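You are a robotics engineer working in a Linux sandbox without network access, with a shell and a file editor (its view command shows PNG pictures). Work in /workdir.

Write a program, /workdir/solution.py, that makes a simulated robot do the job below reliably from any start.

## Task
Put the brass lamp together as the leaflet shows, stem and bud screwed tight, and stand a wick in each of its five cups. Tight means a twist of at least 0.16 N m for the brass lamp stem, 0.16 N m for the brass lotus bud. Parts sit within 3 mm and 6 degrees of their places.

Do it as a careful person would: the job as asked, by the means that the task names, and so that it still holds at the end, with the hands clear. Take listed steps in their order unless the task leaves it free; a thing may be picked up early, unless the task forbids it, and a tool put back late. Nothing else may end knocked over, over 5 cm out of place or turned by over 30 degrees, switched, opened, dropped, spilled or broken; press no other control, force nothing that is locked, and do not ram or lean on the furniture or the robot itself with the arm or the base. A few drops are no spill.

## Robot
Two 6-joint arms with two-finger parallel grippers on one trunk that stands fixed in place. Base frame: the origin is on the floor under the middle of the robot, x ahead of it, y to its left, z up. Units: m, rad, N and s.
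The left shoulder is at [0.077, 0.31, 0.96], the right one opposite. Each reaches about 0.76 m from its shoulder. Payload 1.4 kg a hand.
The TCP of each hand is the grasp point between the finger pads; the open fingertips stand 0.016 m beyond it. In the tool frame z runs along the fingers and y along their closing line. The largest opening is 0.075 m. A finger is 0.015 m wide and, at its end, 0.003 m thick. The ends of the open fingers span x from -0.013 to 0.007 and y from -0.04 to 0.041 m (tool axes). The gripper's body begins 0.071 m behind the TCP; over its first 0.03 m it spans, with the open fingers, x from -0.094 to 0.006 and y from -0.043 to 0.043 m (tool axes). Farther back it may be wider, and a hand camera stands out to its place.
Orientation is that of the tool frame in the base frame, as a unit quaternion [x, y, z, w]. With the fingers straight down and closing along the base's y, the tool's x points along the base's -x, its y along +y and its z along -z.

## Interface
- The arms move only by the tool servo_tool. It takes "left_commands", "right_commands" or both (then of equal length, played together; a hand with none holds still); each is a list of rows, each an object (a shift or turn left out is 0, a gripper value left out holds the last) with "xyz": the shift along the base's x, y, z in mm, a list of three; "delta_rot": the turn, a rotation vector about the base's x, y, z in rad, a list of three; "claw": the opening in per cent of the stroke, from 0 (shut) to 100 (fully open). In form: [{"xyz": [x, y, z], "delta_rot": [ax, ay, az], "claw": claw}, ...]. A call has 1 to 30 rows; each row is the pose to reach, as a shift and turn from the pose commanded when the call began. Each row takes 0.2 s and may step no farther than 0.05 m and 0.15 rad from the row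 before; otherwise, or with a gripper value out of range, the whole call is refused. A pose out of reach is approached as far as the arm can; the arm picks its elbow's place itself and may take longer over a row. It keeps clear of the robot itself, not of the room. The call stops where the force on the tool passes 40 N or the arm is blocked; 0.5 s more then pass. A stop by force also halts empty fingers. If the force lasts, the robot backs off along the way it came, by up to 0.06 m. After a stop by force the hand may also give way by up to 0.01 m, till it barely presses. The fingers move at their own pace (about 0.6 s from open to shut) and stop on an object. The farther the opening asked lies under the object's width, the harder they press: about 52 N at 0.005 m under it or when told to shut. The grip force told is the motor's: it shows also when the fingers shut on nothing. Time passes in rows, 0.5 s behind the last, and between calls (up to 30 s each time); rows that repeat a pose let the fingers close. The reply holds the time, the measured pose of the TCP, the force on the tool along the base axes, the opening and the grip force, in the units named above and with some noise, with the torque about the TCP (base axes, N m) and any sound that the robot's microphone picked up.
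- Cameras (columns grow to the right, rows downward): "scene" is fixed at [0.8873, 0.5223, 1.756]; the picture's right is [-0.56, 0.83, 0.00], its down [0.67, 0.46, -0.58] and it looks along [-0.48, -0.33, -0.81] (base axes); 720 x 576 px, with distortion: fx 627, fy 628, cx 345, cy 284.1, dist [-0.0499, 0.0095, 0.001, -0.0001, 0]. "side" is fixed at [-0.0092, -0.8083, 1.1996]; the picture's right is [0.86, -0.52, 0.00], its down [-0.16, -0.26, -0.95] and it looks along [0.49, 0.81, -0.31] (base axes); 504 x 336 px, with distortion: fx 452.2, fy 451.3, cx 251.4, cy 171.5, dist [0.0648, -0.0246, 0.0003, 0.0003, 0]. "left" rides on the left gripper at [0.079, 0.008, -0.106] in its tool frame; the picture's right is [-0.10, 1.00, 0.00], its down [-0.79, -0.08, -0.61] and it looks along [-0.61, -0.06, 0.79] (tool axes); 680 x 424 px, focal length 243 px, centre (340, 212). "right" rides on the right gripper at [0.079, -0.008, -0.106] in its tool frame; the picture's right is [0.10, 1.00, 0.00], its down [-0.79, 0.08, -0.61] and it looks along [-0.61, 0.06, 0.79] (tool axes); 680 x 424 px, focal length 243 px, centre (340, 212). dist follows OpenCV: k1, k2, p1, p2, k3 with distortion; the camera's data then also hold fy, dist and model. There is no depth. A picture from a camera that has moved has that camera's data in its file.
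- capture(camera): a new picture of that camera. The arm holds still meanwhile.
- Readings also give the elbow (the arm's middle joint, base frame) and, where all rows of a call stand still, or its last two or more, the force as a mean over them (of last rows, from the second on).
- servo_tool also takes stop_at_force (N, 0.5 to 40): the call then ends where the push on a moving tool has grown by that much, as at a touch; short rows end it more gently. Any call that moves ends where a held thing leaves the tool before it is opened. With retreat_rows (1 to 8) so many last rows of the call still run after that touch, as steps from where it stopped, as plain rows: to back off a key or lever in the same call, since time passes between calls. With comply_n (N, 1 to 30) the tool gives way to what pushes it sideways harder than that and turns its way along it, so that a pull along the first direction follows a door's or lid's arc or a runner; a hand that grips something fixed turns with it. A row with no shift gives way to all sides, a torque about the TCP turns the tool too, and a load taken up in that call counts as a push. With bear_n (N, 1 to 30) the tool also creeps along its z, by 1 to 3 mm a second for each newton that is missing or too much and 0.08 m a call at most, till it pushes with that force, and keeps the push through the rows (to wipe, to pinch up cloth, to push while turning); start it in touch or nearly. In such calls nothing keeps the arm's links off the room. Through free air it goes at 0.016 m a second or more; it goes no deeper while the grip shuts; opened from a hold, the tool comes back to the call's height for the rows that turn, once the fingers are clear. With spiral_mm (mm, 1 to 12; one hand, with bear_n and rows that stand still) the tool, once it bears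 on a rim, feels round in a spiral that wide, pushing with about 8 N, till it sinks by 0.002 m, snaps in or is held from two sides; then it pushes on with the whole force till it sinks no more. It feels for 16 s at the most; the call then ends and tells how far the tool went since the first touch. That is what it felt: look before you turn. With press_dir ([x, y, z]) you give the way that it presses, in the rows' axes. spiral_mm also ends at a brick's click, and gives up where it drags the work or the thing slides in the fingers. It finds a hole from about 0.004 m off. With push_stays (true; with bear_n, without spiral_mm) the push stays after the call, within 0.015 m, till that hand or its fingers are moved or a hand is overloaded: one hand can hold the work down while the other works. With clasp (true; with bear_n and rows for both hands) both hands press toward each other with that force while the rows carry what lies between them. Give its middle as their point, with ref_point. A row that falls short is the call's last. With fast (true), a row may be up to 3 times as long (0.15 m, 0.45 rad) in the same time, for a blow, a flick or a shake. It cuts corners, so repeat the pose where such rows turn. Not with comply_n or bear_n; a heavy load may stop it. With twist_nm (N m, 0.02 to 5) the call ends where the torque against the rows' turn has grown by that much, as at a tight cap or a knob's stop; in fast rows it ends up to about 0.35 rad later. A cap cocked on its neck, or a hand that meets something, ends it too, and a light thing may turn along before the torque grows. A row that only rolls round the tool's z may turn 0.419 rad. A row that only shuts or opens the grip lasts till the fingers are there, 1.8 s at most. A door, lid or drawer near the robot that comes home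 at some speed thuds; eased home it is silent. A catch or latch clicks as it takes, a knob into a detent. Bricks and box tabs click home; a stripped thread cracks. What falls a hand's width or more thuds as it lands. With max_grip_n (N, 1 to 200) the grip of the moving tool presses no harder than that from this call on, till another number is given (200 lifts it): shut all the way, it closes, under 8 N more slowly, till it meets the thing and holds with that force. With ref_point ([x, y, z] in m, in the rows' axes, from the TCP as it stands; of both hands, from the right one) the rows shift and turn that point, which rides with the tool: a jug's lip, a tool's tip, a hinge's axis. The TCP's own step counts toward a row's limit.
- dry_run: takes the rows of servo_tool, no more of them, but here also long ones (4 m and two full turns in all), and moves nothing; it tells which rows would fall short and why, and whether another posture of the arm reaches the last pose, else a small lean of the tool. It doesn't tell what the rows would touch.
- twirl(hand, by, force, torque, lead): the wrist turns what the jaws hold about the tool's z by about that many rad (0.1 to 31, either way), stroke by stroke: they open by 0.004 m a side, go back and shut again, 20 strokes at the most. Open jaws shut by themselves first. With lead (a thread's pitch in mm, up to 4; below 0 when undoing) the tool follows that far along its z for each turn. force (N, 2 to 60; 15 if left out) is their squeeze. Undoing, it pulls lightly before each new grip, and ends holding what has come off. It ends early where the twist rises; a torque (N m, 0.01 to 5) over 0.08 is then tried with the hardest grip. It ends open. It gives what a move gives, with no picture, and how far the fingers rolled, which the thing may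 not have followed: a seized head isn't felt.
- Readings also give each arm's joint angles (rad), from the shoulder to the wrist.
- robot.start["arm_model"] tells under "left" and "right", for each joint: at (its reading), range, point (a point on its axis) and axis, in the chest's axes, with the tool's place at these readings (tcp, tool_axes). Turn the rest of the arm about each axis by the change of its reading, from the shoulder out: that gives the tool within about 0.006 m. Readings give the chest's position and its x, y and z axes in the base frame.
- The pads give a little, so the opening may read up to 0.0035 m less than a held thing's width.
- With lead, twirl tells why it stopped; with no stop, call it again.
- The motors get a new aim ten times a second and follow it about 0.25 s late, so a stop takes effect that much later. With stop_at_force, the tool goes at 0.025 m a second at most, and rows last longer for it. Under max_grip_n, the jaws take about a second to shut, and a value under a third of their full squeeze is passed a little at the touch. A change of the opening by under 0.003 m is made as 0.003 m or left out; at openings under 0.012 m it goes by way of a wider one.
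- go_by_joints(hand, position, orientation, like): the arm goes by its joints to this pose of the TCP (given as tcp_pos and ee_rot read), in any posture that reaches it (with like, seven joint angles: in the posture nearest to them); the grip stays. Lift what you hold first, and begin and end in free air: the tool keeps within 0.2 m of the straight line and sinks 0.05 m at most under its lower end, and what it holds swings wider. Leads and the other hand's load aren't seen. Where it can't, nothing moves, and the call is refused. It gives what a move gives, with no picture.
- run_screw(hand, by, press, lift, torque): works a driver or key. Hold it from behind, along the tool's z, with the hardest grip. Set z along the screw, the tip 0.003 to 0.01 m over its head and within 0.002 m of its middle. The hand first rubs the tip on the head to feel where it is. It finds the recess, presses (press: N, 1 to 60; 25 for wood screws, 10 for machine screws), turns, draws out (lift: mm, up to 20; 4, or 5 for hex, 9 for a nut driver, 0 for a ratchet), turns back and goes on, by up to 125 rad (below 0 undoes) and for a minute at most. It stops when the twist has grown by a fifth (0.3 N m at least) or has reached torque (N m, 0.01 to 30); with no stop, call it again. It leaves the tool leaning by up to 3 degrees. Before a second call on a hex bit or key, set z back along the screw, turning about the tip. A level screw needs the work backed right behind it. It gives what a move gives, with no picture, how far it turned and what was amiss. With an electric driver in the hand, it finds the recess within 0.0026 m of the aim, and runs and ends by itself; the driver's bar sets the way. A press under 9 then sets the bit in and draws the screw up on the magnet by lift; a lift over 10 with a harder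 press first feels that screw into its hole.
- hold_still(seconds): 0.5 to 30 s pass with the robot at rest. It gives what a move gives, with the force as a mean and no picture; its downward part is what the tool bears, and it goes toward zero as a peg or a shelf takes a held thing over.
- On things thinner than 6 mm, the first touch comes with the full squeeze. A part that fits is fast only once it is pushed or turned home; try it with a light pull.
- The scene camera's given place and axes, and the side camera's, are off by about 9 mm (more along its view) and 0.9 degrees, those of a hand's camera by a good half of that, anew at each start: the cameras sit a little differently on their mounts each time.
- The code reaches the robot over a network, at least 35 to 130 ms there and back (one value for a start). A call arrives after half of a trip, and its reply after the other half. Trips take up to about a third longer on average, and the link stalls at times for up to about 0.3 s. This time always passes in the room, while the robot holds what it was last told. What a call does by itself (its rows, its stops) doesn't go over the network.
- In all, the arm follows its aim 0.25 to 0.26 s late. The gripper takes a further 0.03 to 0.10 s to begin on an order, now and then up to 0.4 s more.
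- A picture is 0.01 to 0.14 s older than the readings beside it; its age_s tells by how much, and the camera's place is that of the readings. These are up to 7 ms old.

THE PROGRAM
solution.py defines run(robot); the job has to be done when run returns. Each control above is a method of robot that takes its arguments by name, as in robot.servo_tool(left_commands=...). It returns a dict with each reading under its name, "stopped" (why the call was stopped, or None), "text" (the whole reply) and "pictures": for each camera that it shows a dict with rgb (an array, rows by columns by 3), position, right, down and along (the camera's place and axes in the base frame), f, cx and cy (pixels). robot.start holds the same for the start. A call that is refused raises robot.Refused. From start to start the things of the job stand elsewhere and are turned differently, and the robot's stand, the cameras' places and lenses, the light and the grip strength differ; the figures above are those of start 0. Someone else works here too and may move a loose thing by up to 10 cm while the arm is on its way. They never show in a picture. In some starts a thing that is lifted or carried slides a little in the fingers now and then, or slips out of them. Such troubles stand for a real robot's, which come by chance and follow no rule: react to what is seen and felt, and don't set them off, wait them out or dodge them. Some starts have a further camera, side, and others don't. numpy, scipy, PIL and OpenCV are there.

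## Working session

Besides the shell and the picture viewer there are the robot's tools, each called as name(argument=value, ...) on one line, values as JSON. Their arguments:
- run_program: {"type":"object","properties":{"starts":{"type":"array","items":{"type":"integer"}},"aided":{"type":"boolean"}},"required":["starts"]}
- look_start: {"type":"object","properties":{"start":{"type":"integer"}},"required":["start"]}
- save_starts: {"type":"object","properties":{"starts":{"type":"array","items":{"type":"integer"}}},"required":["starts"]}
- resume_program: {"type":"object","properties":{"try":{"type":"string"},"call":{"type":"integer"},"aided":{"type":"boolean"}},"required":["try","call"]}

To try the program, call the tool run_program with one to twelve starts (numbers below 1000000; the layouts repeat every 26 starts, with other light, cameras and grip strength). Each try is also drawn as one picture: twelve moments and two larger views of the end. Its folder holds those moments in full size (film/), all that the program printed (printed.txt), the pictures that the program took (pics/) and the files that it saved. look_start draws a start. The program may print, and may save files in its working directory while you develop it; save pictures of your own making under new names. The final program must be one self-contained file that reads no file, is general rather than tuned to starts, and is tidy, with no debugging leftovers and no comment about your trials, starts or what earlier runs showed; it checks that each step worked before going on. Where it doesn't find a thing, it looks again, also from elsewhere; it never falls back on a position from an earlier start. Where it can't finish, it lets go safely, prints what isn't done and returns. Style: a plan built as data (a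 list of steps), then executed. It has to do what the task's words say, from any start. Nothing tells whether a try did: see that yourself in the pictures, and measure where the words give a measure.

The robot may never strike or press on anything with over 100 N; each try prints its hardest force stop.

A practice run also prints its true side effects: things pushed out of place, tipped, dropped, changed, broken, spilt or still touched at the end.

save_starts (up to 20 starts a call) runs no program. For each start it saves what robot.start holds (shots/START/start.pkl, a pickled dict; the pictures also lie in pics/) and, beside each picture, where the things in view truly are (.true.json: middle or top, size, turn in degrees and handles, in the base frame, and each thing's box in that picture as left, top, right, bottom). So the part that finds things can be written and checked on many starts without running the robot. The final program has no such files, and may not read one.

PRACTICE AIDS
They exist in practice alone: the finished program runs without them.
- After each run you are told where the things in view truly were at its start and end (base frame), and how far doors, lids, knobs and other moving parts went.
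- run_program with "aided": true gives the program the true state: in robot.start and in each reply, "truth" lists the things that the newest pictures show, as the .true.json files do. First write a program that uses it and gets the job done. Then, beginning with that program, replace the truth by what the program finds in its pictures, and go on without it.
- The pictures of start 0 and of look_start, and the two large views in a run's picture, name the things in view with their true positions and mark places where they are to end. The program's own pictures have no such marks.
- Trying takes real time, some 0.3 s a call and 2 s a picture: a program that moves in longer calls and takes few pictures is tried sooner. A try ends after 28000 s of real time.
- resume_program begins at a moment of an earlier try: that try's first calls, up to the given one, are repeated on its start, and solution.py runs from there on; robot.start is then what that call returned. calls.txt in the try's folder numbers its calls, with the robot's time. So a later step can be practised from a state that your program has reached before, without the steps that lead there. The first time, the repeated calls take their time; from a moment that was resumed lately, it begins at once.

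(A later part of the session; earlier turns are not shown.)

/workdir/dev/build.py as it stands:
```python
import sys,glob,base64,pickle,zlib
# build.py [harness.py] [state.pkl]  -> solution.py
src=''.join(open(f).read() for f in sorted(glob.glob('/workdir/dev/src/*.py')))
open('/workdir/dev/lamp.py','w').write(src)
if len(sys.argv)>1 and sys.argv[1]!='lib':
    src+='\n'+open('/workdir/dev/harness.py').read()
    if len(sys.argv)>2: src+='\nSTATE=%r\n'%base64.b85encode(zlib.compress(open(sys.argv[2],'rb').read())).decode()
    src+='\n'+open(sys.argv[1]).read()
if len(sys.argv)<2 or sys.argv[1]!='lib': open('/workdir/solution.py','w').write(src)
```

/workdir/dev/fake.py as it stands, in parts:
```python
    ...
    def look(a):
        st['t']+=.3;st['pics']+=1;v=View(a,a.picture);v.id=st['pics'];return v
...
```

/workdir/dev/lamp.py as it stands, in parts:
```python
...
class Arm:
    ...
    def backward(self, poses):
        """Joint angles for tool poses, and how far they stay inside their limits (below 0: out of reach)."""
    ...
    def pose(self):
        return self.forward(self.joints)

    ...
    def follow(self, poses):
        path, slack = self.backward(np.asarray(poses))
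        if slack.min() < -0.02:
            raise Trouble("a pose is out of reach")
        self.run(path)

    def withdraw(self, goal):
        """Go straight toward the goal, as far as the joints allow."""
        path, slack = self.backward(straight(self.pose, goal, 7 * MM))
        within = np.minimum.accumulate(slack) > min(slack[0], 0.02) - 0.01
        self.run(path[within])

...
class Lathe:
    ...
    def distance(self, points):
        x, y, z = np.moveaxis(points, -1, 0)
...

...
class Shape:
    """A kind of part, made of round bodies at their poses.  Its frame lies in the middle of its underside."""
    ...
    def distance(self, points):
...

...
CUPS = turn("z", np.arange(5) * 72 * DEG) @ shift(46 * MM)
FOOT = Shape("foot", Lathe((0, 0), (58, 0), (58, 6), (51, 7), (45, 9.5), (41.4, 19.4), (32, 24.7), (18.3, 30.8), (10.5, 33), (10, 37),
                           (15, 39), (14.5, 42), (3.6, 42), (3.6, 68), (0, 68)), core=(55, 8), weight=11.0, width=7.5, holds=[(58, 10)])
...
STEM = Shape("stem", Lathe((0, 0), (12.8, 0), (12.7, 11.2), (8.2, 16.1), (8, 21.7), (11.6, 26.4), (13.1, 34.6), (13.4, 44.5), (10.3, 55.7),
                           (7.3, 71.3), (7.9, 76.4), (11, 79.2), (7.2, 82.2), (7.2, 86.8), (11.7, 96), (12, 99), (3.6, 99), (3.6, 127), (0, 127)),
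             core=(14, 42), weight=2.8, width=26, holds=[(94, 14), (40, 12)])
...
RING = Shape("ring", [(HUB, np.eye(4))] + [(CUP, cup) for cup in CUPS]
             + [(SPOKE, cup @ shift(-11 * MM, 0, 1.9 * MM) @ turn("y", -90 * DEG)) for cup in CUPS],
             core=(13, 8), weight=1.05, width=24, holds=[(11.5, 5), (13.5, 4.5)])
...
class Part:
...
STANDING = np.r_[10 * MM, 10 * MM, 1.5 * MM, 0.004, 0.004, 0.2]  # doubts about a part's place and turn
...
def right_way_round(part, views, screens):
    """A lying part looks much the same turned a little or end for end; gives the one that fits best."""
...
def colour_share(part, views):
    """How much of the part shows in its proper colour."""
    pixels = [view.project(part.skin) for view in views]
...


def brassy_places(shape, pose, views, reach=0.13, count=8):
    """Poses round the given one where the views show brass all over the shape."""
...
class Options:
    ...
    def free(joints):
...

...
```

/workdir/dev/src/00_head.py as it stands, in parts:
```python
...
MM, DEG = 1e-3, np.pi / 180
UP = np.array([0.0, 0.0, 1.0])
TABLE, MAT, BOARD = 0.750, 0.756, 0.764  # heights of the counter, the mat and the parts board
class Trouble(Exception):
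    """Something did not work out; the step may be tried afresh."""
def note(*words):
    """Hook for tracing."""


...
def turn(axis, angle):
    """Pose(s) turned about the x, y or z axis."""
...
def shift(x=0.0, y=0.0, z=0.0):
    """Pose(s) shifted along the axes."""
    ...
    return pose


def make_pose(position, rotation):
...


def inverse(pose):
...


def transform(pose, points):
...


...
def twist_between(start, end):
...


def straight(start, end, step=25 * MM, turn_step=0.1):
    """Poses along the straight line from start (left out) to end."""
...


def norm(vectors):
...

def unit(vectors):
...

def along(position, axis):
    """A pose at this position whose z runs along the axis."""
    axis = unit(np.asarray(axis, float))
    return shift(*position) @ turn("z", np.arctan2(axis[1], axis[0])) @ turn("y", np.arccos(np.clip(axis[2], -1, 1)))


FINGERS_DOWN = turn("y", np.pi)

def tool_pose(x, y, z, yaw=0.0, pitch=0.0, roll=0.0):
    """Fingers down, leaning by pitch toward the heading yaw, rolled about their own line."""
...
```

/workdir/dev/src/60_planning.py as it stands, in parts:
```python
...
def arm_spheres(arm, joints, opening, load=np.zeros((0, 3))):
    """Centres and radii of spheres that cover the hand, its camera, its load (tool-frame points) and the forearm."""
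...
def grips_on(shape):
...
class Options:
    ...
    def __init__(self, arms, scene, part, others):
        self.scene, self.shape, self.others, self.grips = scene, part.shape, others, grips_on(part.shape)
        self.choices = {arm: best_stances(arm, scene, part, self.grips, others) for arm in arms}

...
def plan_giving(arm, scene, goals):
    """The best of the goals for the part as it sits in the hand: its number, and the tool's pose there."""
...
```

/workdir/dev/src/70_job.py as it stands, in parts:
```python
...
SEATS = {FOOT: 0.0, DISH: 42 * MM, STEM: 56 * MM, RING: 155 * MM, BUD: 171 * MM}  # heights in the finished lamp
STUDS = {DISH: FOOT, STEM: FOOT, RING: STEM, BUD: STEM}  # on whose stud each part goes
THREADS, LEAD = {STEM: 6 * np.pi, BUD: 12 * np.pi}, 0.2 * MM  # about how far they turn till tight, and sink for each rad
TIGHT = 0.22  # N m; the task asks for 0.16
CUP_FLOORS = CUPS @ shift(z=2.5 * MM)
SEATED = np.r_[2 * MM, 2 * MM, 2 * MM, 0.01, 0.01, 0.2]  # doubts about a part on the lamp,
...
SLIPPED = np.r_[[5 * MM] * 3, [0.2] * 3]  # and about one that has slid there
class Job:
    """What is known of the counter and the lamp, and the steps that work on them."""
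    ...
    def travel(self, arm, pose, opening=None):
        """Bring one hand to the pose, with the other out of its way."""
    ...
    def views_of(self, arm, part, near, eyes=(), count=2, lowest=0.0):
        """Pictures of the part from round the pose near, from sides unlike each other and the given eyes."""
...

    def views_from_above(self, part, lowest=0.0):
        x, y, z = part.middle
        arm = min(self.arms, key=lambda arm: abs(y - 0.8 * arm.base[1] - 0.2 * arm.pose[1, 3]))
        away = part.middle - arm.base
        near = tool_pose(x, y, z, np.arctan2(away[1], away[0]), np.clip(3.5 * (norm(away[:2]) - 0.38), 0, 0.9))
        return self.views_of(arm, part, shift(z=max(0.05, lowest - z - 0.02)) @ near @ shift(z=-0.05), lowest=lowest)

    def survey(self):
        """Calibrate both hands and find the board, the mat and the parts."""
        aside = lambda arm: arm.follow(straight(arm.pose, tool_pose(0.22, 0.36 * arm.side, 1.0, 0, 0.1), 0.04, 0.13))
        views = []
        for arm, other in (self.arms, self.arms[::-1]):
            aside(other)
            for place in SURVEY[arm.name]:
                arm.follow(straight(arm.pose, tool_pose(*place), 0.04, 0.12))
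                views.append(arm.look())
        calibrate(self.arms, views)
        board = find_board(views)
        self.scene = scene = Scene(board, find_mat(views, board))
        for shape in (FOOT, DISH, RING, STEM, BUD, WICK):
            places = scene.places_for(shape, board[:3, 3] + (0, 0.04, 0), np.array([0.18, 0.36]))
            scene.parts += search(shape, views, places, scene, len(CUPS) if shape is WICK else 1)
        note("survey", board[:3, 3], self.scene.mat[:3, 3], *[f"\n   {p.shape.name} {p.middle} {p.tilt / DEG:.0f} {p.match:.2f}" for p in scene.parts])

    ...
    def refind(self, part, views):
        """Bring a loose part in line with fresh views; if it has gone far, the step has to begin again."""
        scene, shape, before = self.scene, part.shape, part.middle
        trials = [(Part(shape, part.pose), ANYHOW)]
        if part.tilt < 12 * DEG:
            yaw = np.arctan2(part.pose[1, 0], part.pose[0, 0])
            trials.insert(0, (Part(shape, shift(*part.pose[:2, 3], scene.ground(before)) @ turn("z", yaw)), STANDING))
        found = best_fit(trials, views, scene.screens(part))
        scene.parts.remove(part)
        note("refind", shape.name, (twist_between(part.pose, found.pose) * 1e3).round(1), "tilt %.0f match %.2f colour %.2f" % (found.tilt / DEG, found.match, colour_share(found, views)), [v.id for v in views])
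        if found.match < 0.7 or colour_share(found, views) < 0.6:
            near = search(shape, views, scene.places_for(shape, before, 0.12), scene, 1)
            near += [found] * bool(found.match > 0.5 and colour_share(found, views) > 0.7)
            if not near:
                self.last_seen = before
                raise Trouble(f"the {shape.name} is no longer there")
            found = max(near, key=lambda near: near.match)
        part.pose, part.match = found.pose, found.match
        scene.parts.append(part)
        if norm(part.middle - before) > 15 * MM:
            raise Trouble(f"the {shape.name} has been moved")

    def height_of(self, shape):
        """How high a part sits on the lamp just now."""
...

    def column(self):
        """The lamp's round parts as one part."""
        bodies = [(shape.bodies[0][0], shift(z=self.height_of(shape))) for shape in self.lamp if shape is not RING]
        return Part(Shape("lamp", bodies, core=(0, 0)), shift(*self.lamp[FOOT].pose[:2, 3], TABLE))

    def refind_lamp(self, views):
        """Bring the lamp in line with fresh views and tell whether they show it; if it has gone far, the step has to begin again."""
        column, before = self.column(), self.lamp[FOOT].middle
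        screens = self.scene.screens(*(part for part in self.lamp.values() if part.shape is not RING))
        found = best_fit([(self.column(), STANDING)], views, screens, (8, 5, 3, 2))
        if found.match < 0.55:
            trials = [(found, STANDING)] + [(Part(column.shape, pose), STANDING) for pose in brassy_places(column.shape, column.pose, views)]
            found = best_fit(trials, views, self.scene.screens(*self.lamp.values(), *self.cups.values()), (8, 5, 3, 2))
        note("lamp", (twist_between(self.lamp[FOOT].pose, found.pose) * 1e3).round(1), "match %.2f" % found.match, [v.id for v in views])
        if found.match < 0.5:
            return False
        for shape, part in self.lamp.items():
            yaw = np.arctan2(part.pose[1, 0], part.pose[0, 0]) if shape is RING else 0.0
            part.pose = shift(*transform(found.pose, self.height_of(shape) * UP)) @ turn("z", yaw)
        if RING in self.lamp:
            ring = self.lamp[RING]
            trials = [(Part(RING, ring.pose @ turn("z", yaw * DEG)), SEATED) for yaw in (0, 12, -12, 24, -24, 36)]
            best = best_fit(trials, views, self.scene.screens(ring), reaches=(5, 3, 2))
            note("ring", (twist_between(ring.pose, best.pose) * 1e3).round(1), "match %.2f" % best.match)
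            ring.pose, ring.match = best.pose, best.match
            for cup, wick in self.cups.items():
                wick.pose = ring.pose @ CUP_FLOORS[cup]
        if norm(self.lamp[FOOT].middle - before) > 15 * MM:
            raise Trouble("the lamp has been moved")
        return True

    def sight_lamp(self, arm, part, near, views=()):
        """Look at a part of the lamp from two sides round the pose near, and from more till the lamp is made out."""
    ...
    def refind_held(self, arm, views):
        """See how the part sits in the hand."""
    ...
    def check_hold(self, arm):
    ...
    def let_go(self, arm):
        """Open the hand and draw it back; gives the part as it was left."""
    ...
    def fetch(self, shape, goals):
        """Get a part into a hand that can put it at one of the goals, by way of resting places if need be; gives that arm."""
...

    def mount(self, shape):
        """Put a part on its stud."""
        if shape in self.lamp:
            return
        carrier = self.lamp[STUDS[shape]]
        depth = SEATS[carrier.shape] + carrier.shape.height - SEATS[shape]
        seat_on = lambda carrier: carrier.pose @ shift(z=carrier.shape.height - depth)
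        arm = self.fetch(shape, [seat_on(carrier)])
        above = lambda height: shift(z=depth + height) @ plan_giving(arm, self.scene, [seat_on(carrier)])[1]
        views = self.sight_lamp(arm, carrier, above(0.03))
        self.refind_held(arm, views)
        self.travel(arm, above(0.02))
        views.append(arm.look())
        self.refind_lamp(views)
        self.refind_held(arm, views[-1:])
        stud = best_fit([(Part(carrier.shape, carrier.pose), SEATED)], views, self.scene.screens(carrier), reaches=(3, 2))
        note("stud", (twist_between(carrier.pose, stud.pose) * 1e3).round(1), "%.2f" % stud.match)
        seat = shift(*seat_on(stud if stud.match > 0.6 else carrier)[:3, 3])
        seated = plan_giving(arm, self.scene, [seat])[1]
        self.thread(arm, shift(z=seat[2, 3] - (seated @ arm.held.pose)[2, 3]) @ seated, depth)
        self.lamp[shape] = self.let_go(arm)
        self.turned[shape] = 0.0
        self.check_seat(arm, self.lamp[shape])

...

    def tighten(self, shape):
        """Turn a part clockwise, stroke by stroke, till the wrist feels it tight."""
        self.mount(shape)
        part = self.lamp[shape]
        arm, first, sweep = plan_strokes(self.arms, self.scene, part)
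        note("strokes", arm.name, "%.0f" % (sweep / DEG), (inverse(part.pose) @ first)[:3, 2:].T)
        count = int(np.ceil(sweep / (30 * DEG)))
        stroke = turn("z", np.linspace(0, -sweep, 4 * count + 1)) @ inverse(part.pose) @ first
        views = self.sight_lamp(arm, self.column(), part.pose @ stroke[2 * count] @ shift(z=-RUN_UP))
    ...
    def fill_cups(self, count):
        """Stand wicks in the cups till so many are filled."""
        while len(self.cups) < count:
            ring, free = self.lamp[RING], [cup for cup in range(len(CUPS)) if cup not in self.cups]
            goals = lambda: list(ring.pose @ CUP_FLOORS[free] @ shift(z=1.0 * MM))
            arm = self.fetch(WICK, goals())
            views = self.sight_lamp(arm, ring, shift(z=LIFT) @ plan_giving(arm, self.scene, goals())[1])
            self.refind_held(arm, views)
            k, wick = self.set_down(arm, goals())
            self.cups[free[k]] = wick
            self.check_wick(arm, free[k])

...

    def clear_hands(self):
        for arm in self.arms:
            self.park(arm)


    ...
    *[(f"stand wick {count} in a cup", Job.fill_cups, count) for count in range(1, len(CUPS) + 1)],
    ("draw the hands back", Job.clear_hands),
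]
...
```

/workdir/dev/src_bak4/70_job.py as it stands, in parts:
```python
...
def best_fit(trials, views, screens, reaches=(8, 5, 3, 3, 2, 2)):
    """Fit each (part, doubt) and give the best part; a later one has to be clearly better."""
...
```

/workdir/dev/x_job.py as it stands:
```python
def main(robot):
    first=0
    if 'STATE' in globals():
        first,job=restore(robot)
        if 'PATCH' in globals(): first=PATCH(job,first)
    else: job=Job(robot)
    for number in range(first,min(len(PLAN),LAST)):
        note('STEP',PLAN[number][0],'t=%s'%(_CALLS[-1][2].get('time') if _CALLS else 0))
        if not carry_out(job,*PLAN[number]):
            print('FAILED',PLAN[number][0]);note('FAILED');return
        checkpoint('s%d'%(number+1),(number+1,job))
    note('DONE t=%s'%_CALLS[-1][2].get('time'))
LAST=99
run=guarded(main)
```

```bash
cd /workdir/dev && export OMP_NUM_THREADS=1 OPENBLAS_NUM_THREADS=1; python - <<'EOF'
def sub(f,a,b,n=1):
    s=open('src/'+f).read();assert s.count(a)>=1,(f,a);open('src/'+f,'w').write(s.replace(a,b) if n==0 else s.replace(a,b,n))
def between(f,a,b,new):
    s=open('src/'+f).read();i=s.index(a);j=s.index(b,i);open('src/'+f,'w').write(s[:i]+new+s[j:])
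J='70_job.py'
between(J,'    def views_from_above(','    def survey(','''    def standpoint(self, part, lowest=0.0):
        """An arm, and a tool pose over the part, to look at it from."""
        x, y, z = part.middle
        arm = min(self.arms, key=lambda arm: abs(y - 0.8 * arm.base[1] - 0.2 * arm.pose[1, 3]))
        away = part.middle - arm.base
        near = tool_pose(x, y, z, np.arctan2(away[1], away[0]), np.clip(3.5 * (norm(away[:2]) - 0.38), 0, 0.9))
        return arm, shift(z=max(0.05, lowest - z - 0.02)) @ near @ shift(z=-0.05)

    def views_from_above(self, part, lowest=0.0):
        arm, near = self.standpoint(part, lowest)
        return self.views_of(arm, part, near, lowest=lowest)

''')
sub(J,'''        found = best_fit(trials, views, scene.screens(part))
        scene.parts.remove(part)''','''        found = right_way_round(best_fit(trials, views, scene.screens(part)), views, scene.screens(part))
        scene.parts.remove(part)''')
between(J,'    def column(','        note("lamp"','''    def column(self, count=None):
        """The lamp's round parts, or so many of the lowest, as one part."""
        bodies = [(shape.bodies[0][0], shift(z=self.height_of(shape))) for shape in list(self.lamp)[:count] if shape is not RING]
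        return Part(Shape("lamp", bodies, core=(0, 0)), shift(*self.lamp[FOOT].pose[:2, 3], TABLE))

    def refind_lamp(self, views):
        """Bring the lamp in line with fresh views and tell whether they show it; if it has gone far, the step has to begin again."""
        column, before = self.column(), self.lamp[FOOT].middle
        screens = self.scene.screens(*(part for part in self.lamp.values() if part.shape is not RING))
        found = best_fit([(self.column(), STANDING)], views, screens, (8, 5, 3, 2))
        if found.match < 0.55:  # its top part may have come off, or it may stand elsewhere
            trials = [found, self.column(max(len(self.lamp) - 1, 1))]
            trials += [Part(column.shape, pose) for pose in brassy_places(column.shape, column.pose, views)]
            screens = self.scene.screens(*self.lamp.values(), *self.cups.values())
            found = best_fit([(trial, STANDING) for trial in trials], views, screens, (8, 5, 3, 2))
''')
between(J,'    def mount(','    def tighten(','''    def put_on(self, shape):
        """Fetch a part and put it on its stud; gives a view of it there."""
        carrier = self.lamp[STUDS[shape]]
        depth = SEATS[carrier.shape] + carrier.shape.height - SEATS[shape]
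        top_of = lambda part: transform(part.pose, part.shape.height * UP)
        seats = lambda: [shift(*top_of(carrier) - depth * UP)]
        arm = self.fetch(shape, seats())
        above = lambda height: shift(z=depth + height) @ plan_giving(arm, self.scene, seats())[1]
        views = self.sight_lamp(arm, carrier, above(HOVER + 10 * MM))
        self.refind_held(arm, views)
        self.travel(arm, above(HOVER))
        for ahead, aside in np.array(SWEEPS) * MM:
            latest = [*views, arm.look()]
            self.refind_lamp(latest)
            self.refind_held(arm, latest[-1:])
            stud = best_fit([(Part(carrier.shape, carrier.pose), SEATED)], latest, self.scene.screens(carrier), reaches=(3, 2))
            note("stud", (twist_between(carrier.pose, stud.pose) * 1e3).round(1), "%.2f" % stud.match)
            top = top_of(stud if stud.match > 0.6 else carrier)
            away = top - arm.base
            if self.thread(arm, shift(*top) @ turn("z", np.arctan2(away[1], away[0])) @ shift(ahead, aside), depth):
                self.lamp[shape], self.turned[shape] = self.let_go(arm), 0.0
                return arm.look()
            arm.withdraw(shift(z=top[2] + HOVER - (arm.pose @ arm.held.pose)[2, 3]) @ arm.pose)
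        raise Trouble(f"the {shape.name} doesn't go on its stud")

    def thread(self, arm, top, depth):
        """Draw the held part, tipped, along x over the stud's top till its hole catches, and let it down; tells whether that worked."""
        held = inverse(top) @ arm.pose @ arm.held.pose
        upright = make_pose(np.zeros(3), Rotation.align_vectors(UP, held[:3, 2])[0].as_matrix() @ held[:3, :3]) @ inverse(arm.held.pose)
        at = lambda ahead, height, tilt: top @ shift(ahead, 0, height) @ turn("y", -tilt) @ upright

        def has_room(tilt):
            joints, slack = arm.backward(np.array([at(-5 * MM, HOVER, tilt), at(-5 * MM, -3 * MM, tilt), at(2 * MM, -6 * MM, tilt)]))
            centres, radii = arm_spheres(arm, joints, arm.width)
            return slack.min() > 0.02 and (self.scene.distance(centres, self.scene.parts) > radii).all()

        def height_after(*poses):
            arm.follow(poses)
            self.check_hold(arm)
            note("thread", "%.0f" % (tilt / DEG), ((inverse(top) @ arm.pose @ arm.held.pose)[:3, 3] * 1e3).round(1), arm.force)
            return (arm.pose @ arm.held.pose)[2, 3] - top[2, 3]

        tilt = next(filter(has_room, np.array([8, 5, 2]) * DEG), 0.0)
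        start, behind = at(-5 * MM, HOVER, tilt), at(-5 * MM, -2.5 * MM, tilt)
        touch = height_after(*straight(arm.pose, start, 8 * MM, 0.05), start, *straight(start, behind, 4.1 * MM))
        beyond = at(2 * MM, touch - 4.5 * MM, tilt)
        if height_after(*straight(behind, beyond, 3.3 * MM)) > touch - 1.8 * MM:
            return False
        height = height_after(*straight(beyond, at(0, touch - 7 * MM, 0), 4 * MM, 0.04))
        if arm.held.shape in THREADS:
            return height < touch - 2.3 * MM
        return height_after(*straight(arm.pose, shift(z=-depth - height - 4 * MM) @ arm.pose, 4 * MM)) < touch - depth + 6 * MM

    def verify(self, part, doubts, sits_right, views):
        """Whether a part on the lamp sits right, by these views and more if need be; gives also the part as it was seen."""
        nearest = min(self.arms, key=lambda arm: norm(arm.pose[:3, 3] - part.middle))
        arm, near = (nearest, nearest.pose) if norm(nearest.pose[:3, 3] - part.middle) < 0.12 else self.standpoint(part)
        for count in (max(2 - len(views), 0), 2):
            views = self.sight_lamp(arm, part, near, views + self.views_of(arm, part, near, [view.eye for view in views], count))
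            found = best_fit([(Part(part.shape, part.pose), doubt) for doubt in doubts], views, self.scene.screens(part), (6, 4, 3, 2, 2))
            note("seat", part.shape.name, ((found.middle - part.middle) * 1e3).round(1), "tilt %.1f match %.2f colour %.2f" % (found.tilt / DEG, found.match, colour_share(found, views)), [v.id for v in views])
            if found.match > 0.5 and found.tilt < 6 * DEG and sits_right(found.middle - part.middle):
                return True, found
        return False, found

    def mount(self, shape):
        """Put a part on its stud, unless it is there, and see that it sits right; if not, it counts as loose again."""
        views = [] if shape in self.lamp else [self.put_on(shape)]
        right, found = self.verify(self.lamp[shape], (SEATED, SLIPPED), lambda miss: norm(miss) < 5 * MM, views)
        if not right and (self.turned[shape] == 0 or found.match < 0.5):
            self.lamp.pop(shape).pose = found.pose
            raise Trouble(f"the {shape.name} doesn't sit right")

''')
between(J,'            self.check_wick(arm, free[k])','    def clear_hands','''            self.check_wick(free[k], [arm.look()])

    def check_wick(self, cup, views):
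        """See that a wick stands upright in the middle of this cup; if not, it counts as loose again."""
        right, found = self.verify(self.cups[cup], (SEATED * (1, 1, 0.5, 1, 1, 1), SLIPPED), lambda miss: norm(miss[:2]) < 2.8 * MM, views)
        if not right:
            self.cups.pop(cup).pose = found.pose
            raise Trouble("a wick doesn't stand right")

    def review(self):
        """See that all wicks still stand."""
        self.fill_cups(len(CUPS))
        arm, near = self.standpoint(self.lamp[RING])
        views = self.views_of(arm, self.lamp[RING], near, count=3)
        for cup in range(len(CUPS)):
            self.check_wick(cup, views)

''')
sub(J,'''    ("draw the hands back"''','''    ("see that all wicks stand", Job.review),
    ("draw the hands back"''')
sub(J,'''CUP_FLOORS =''','''HOVER = 22 * MM  # over a stud, for the last look
SWEEPS = [(0, 0), (0, 0), (0, 2), (0, -2), (-3, 0), (0, 4), (0, -4), (3, 0)]  # mm ahead of and beside where a stud is seen
CUP_FLOORS =''')
sub('60_planning.py','''        self.choices = {arm''','''        reaches = self.grips.pose[:, 2, 3] + 12 * MM * self.grips.pose[:, 2, 2] - part.shape.core
        self.grips.cost += (part.shape.weight * reaches * np.sin(part.tilt) / 0.05) ** 2  # a heavy lying part would swing in the fingers
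        self.choices = {arm''')
sub('00_head.py','''def along(position, axis):
    """A pose at this position whose z runs along the axis."""
    axis = unit(np.asarray(axis, float))
    return shift(*position) @ turn("z", np.arctan2(axis[1], axis[0])) @ turn("y", np.arccos(np.clip(axis[2], -1, 1)))


''','')
EOF
python build.py lib; python -c "
import scipy;print(scipy.__version__)
from off import *
g=grips_on(STEM);print((g.pose[:,2,3]+.012*g.pose[:,2,2])[::9]*1e3)"; grep -n "along(" src/*.py; cat pl.py | head -30; timeout 570 python fake.py
```

```text
1.16.1
[ 95.536  85.376  99.     84.341 102.464  83.305  42.828  39.464  40.     42.071  37.172]
from off import *
L,arms,V=load('007_start8');A=list(arms.values())
MATX={}
def scene_of(n,rng):
    T=truth(n);ring=[t for t in T if 'lamp ring' in t[0]][0];yaw=(ring[2]+90)*DEG*(n!=12);stem=[t for t in T if 'lamp stem' in t[0]][0]
    B=shift(*stem[1][:2],BOARD)@turn('z',yaw)@shift(-.07,.115);S=Scene(B,shift(round((B[0,3]+.125-.03)/.05)*.05+.03,B[1,3]));S.parts=[]
    for nm,c,y,t in T:
        sh=[s for k,s in SH.items() if nm.endswith(k) and('lamp' in nm or 'brass' in nm or 'cotton' in nm)]
        if not sh: continue
        sh=sh[0]
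        if sh is RING: S.parts.append(Part(sh,shift(*(c-[.0044*np.cos(yaw)*-1,0,.008]))@turn('z',yaw)));continue
        if t<3: S.parts.append(Part(sh,shift(*c)@shift(*-sh.middle)));continue
        cand=[Part(sh,along(c,(np.sin(t*DEG)*np.cos(h),np.sin(t*DEG)*np.sin(h),np.cos(t*DEG)))@shift(*-sh.middle)) for h in rng.permutation(np.arange(0,360,10))*DEG]
        pen=np.array([min(S.distance(p.skin,S.parts).min(),-.0015) for p in cand]);S.parts.append(cand[pen.argmax()])
    S.mind_leaflet([p for p in S.parts if p.shape is FOOT][0]);return S
def lean(pose,part): l=inverse(part)@pose;return int(round(np.arctan2(-l[2,0],-l[2,2])/DEG))
def one(n,move=None):
    S=scene_of(n,np.random.default_rng(n));g=lambda s:[p for p in S.parts if p.shape is s];foot=g(FOOT)[0];o='%2d'%n;t=time.time()
    if move: o+=move(S,foot)
    def carry(p,goal):
        s=' |'+p.shape.name[0]
        for k in range(3):
            r=plan_route(A,S,p,goal)
            if not np.isfinite(r.cost): s+='!!!';break
            s+=' %s%d%s:%.1f'%(r.arm.name[0].upper(),lean(r.take,p.pose),'ax'*int(r.width>.04),r.cost)
            p.pose=r.goal
            if any(r.goal is q for q in goal): break
        p.pose=goal.pop(int(np.argmin([norm(q[:3,3]-p.pose[:3,3]) for q in goal])));return s
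    for sh,h in((DISH,42),(STEM,56),(RING,155),(BUD,171)):
        p=g(sh)[0];o+=carry(p,[foot.pose@shift(z=h*MM)])multiprocessing.pool.RemoteTraceback: 
"""
Traceback (most recent call last):
  File "/workdir/dev/fake.py", line 5, in play
    rng=np.random.default_rng(n);W=scene_of(n,rng);L,arms,V=load('007_start8');log=[];st=dict(t=0.,pics=0,hand=None,turn=0,plan=0)
                                   ~~~~~~~~^^^^^^^
  File "/workdir/dev/pl.py", line 13, in scene_of
    cand=[Part(sh,along(c,(np.sin(t*DEG)*np.cos(h),np.sin(t*DEG)*np.sin(h),np.cos(t*DEG)))@shift(*-sh.middle)) for h in rng.permutation(np.arange(0,360,10))*DEG]
                  ^^^^^
NameError: name 'along' is not defined
"""

The above exception was the direct cause of the following exception:

Traceback (most recent call last):
  File "/workdir/dev/fake.py", line 60, in <module>
    for o in Pool(2).imap(play,[int(a) for a in sys.argv[1:]] or range(26)): print(o,flush=True)
             ~~~~~~~~~~~~^^^^^^^^^^^^^^^^^^^^^^^^^^^^^^^^^^^^^^^^^^^^^^^^^^
NameError: name 'along' is not defined
```

```bash
cd /workdir/dev && export OMP_NUM_THREADS=1 OPENBLAS_NUM_THREADS=1; cat >> off.py <<'EOF'
def along(position, axis):
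    axis = unit(np.asarray(axis, float))
    return shift(*position) @ turn("z", np.arctan2(axis[1], axis[0])) @ turn("y", np.arccos(np.clip(axis[2], -1, 1)))
EOF
timeout 570 python fake.py 0 3 4 9 14 24; grep -h thread /tmp/fake*.txt | awk '{print $2}' | sort | uniq -c
```

```text
 0 ok sim 1100 pics 195 cpu 33 relays 1
 3 ok sim 973 pics 163 cpu 35 relays 0
 4 ok sim 1007 pics 149 cpu 31 relays 1
 9 ok sim 1062 pics 171 cpu 42 relays 1
      PRINT stand wick 3 in a cup: there is no free path
14 FAIL stand wick 5 in a cup sim 1037 pics 182 cpu 32 relays 0
      PRINT stand wick 1 in a cup: the wick is out of reach
      PRINT stand wick 5 in a cup: the wick is out of reach
24 ok sim 1074 pics 167 cpu 38 relays 2
     84 8
```

```bash
cd /workdir/dev && python build.py x_job.py
```

```text
(no output)
```

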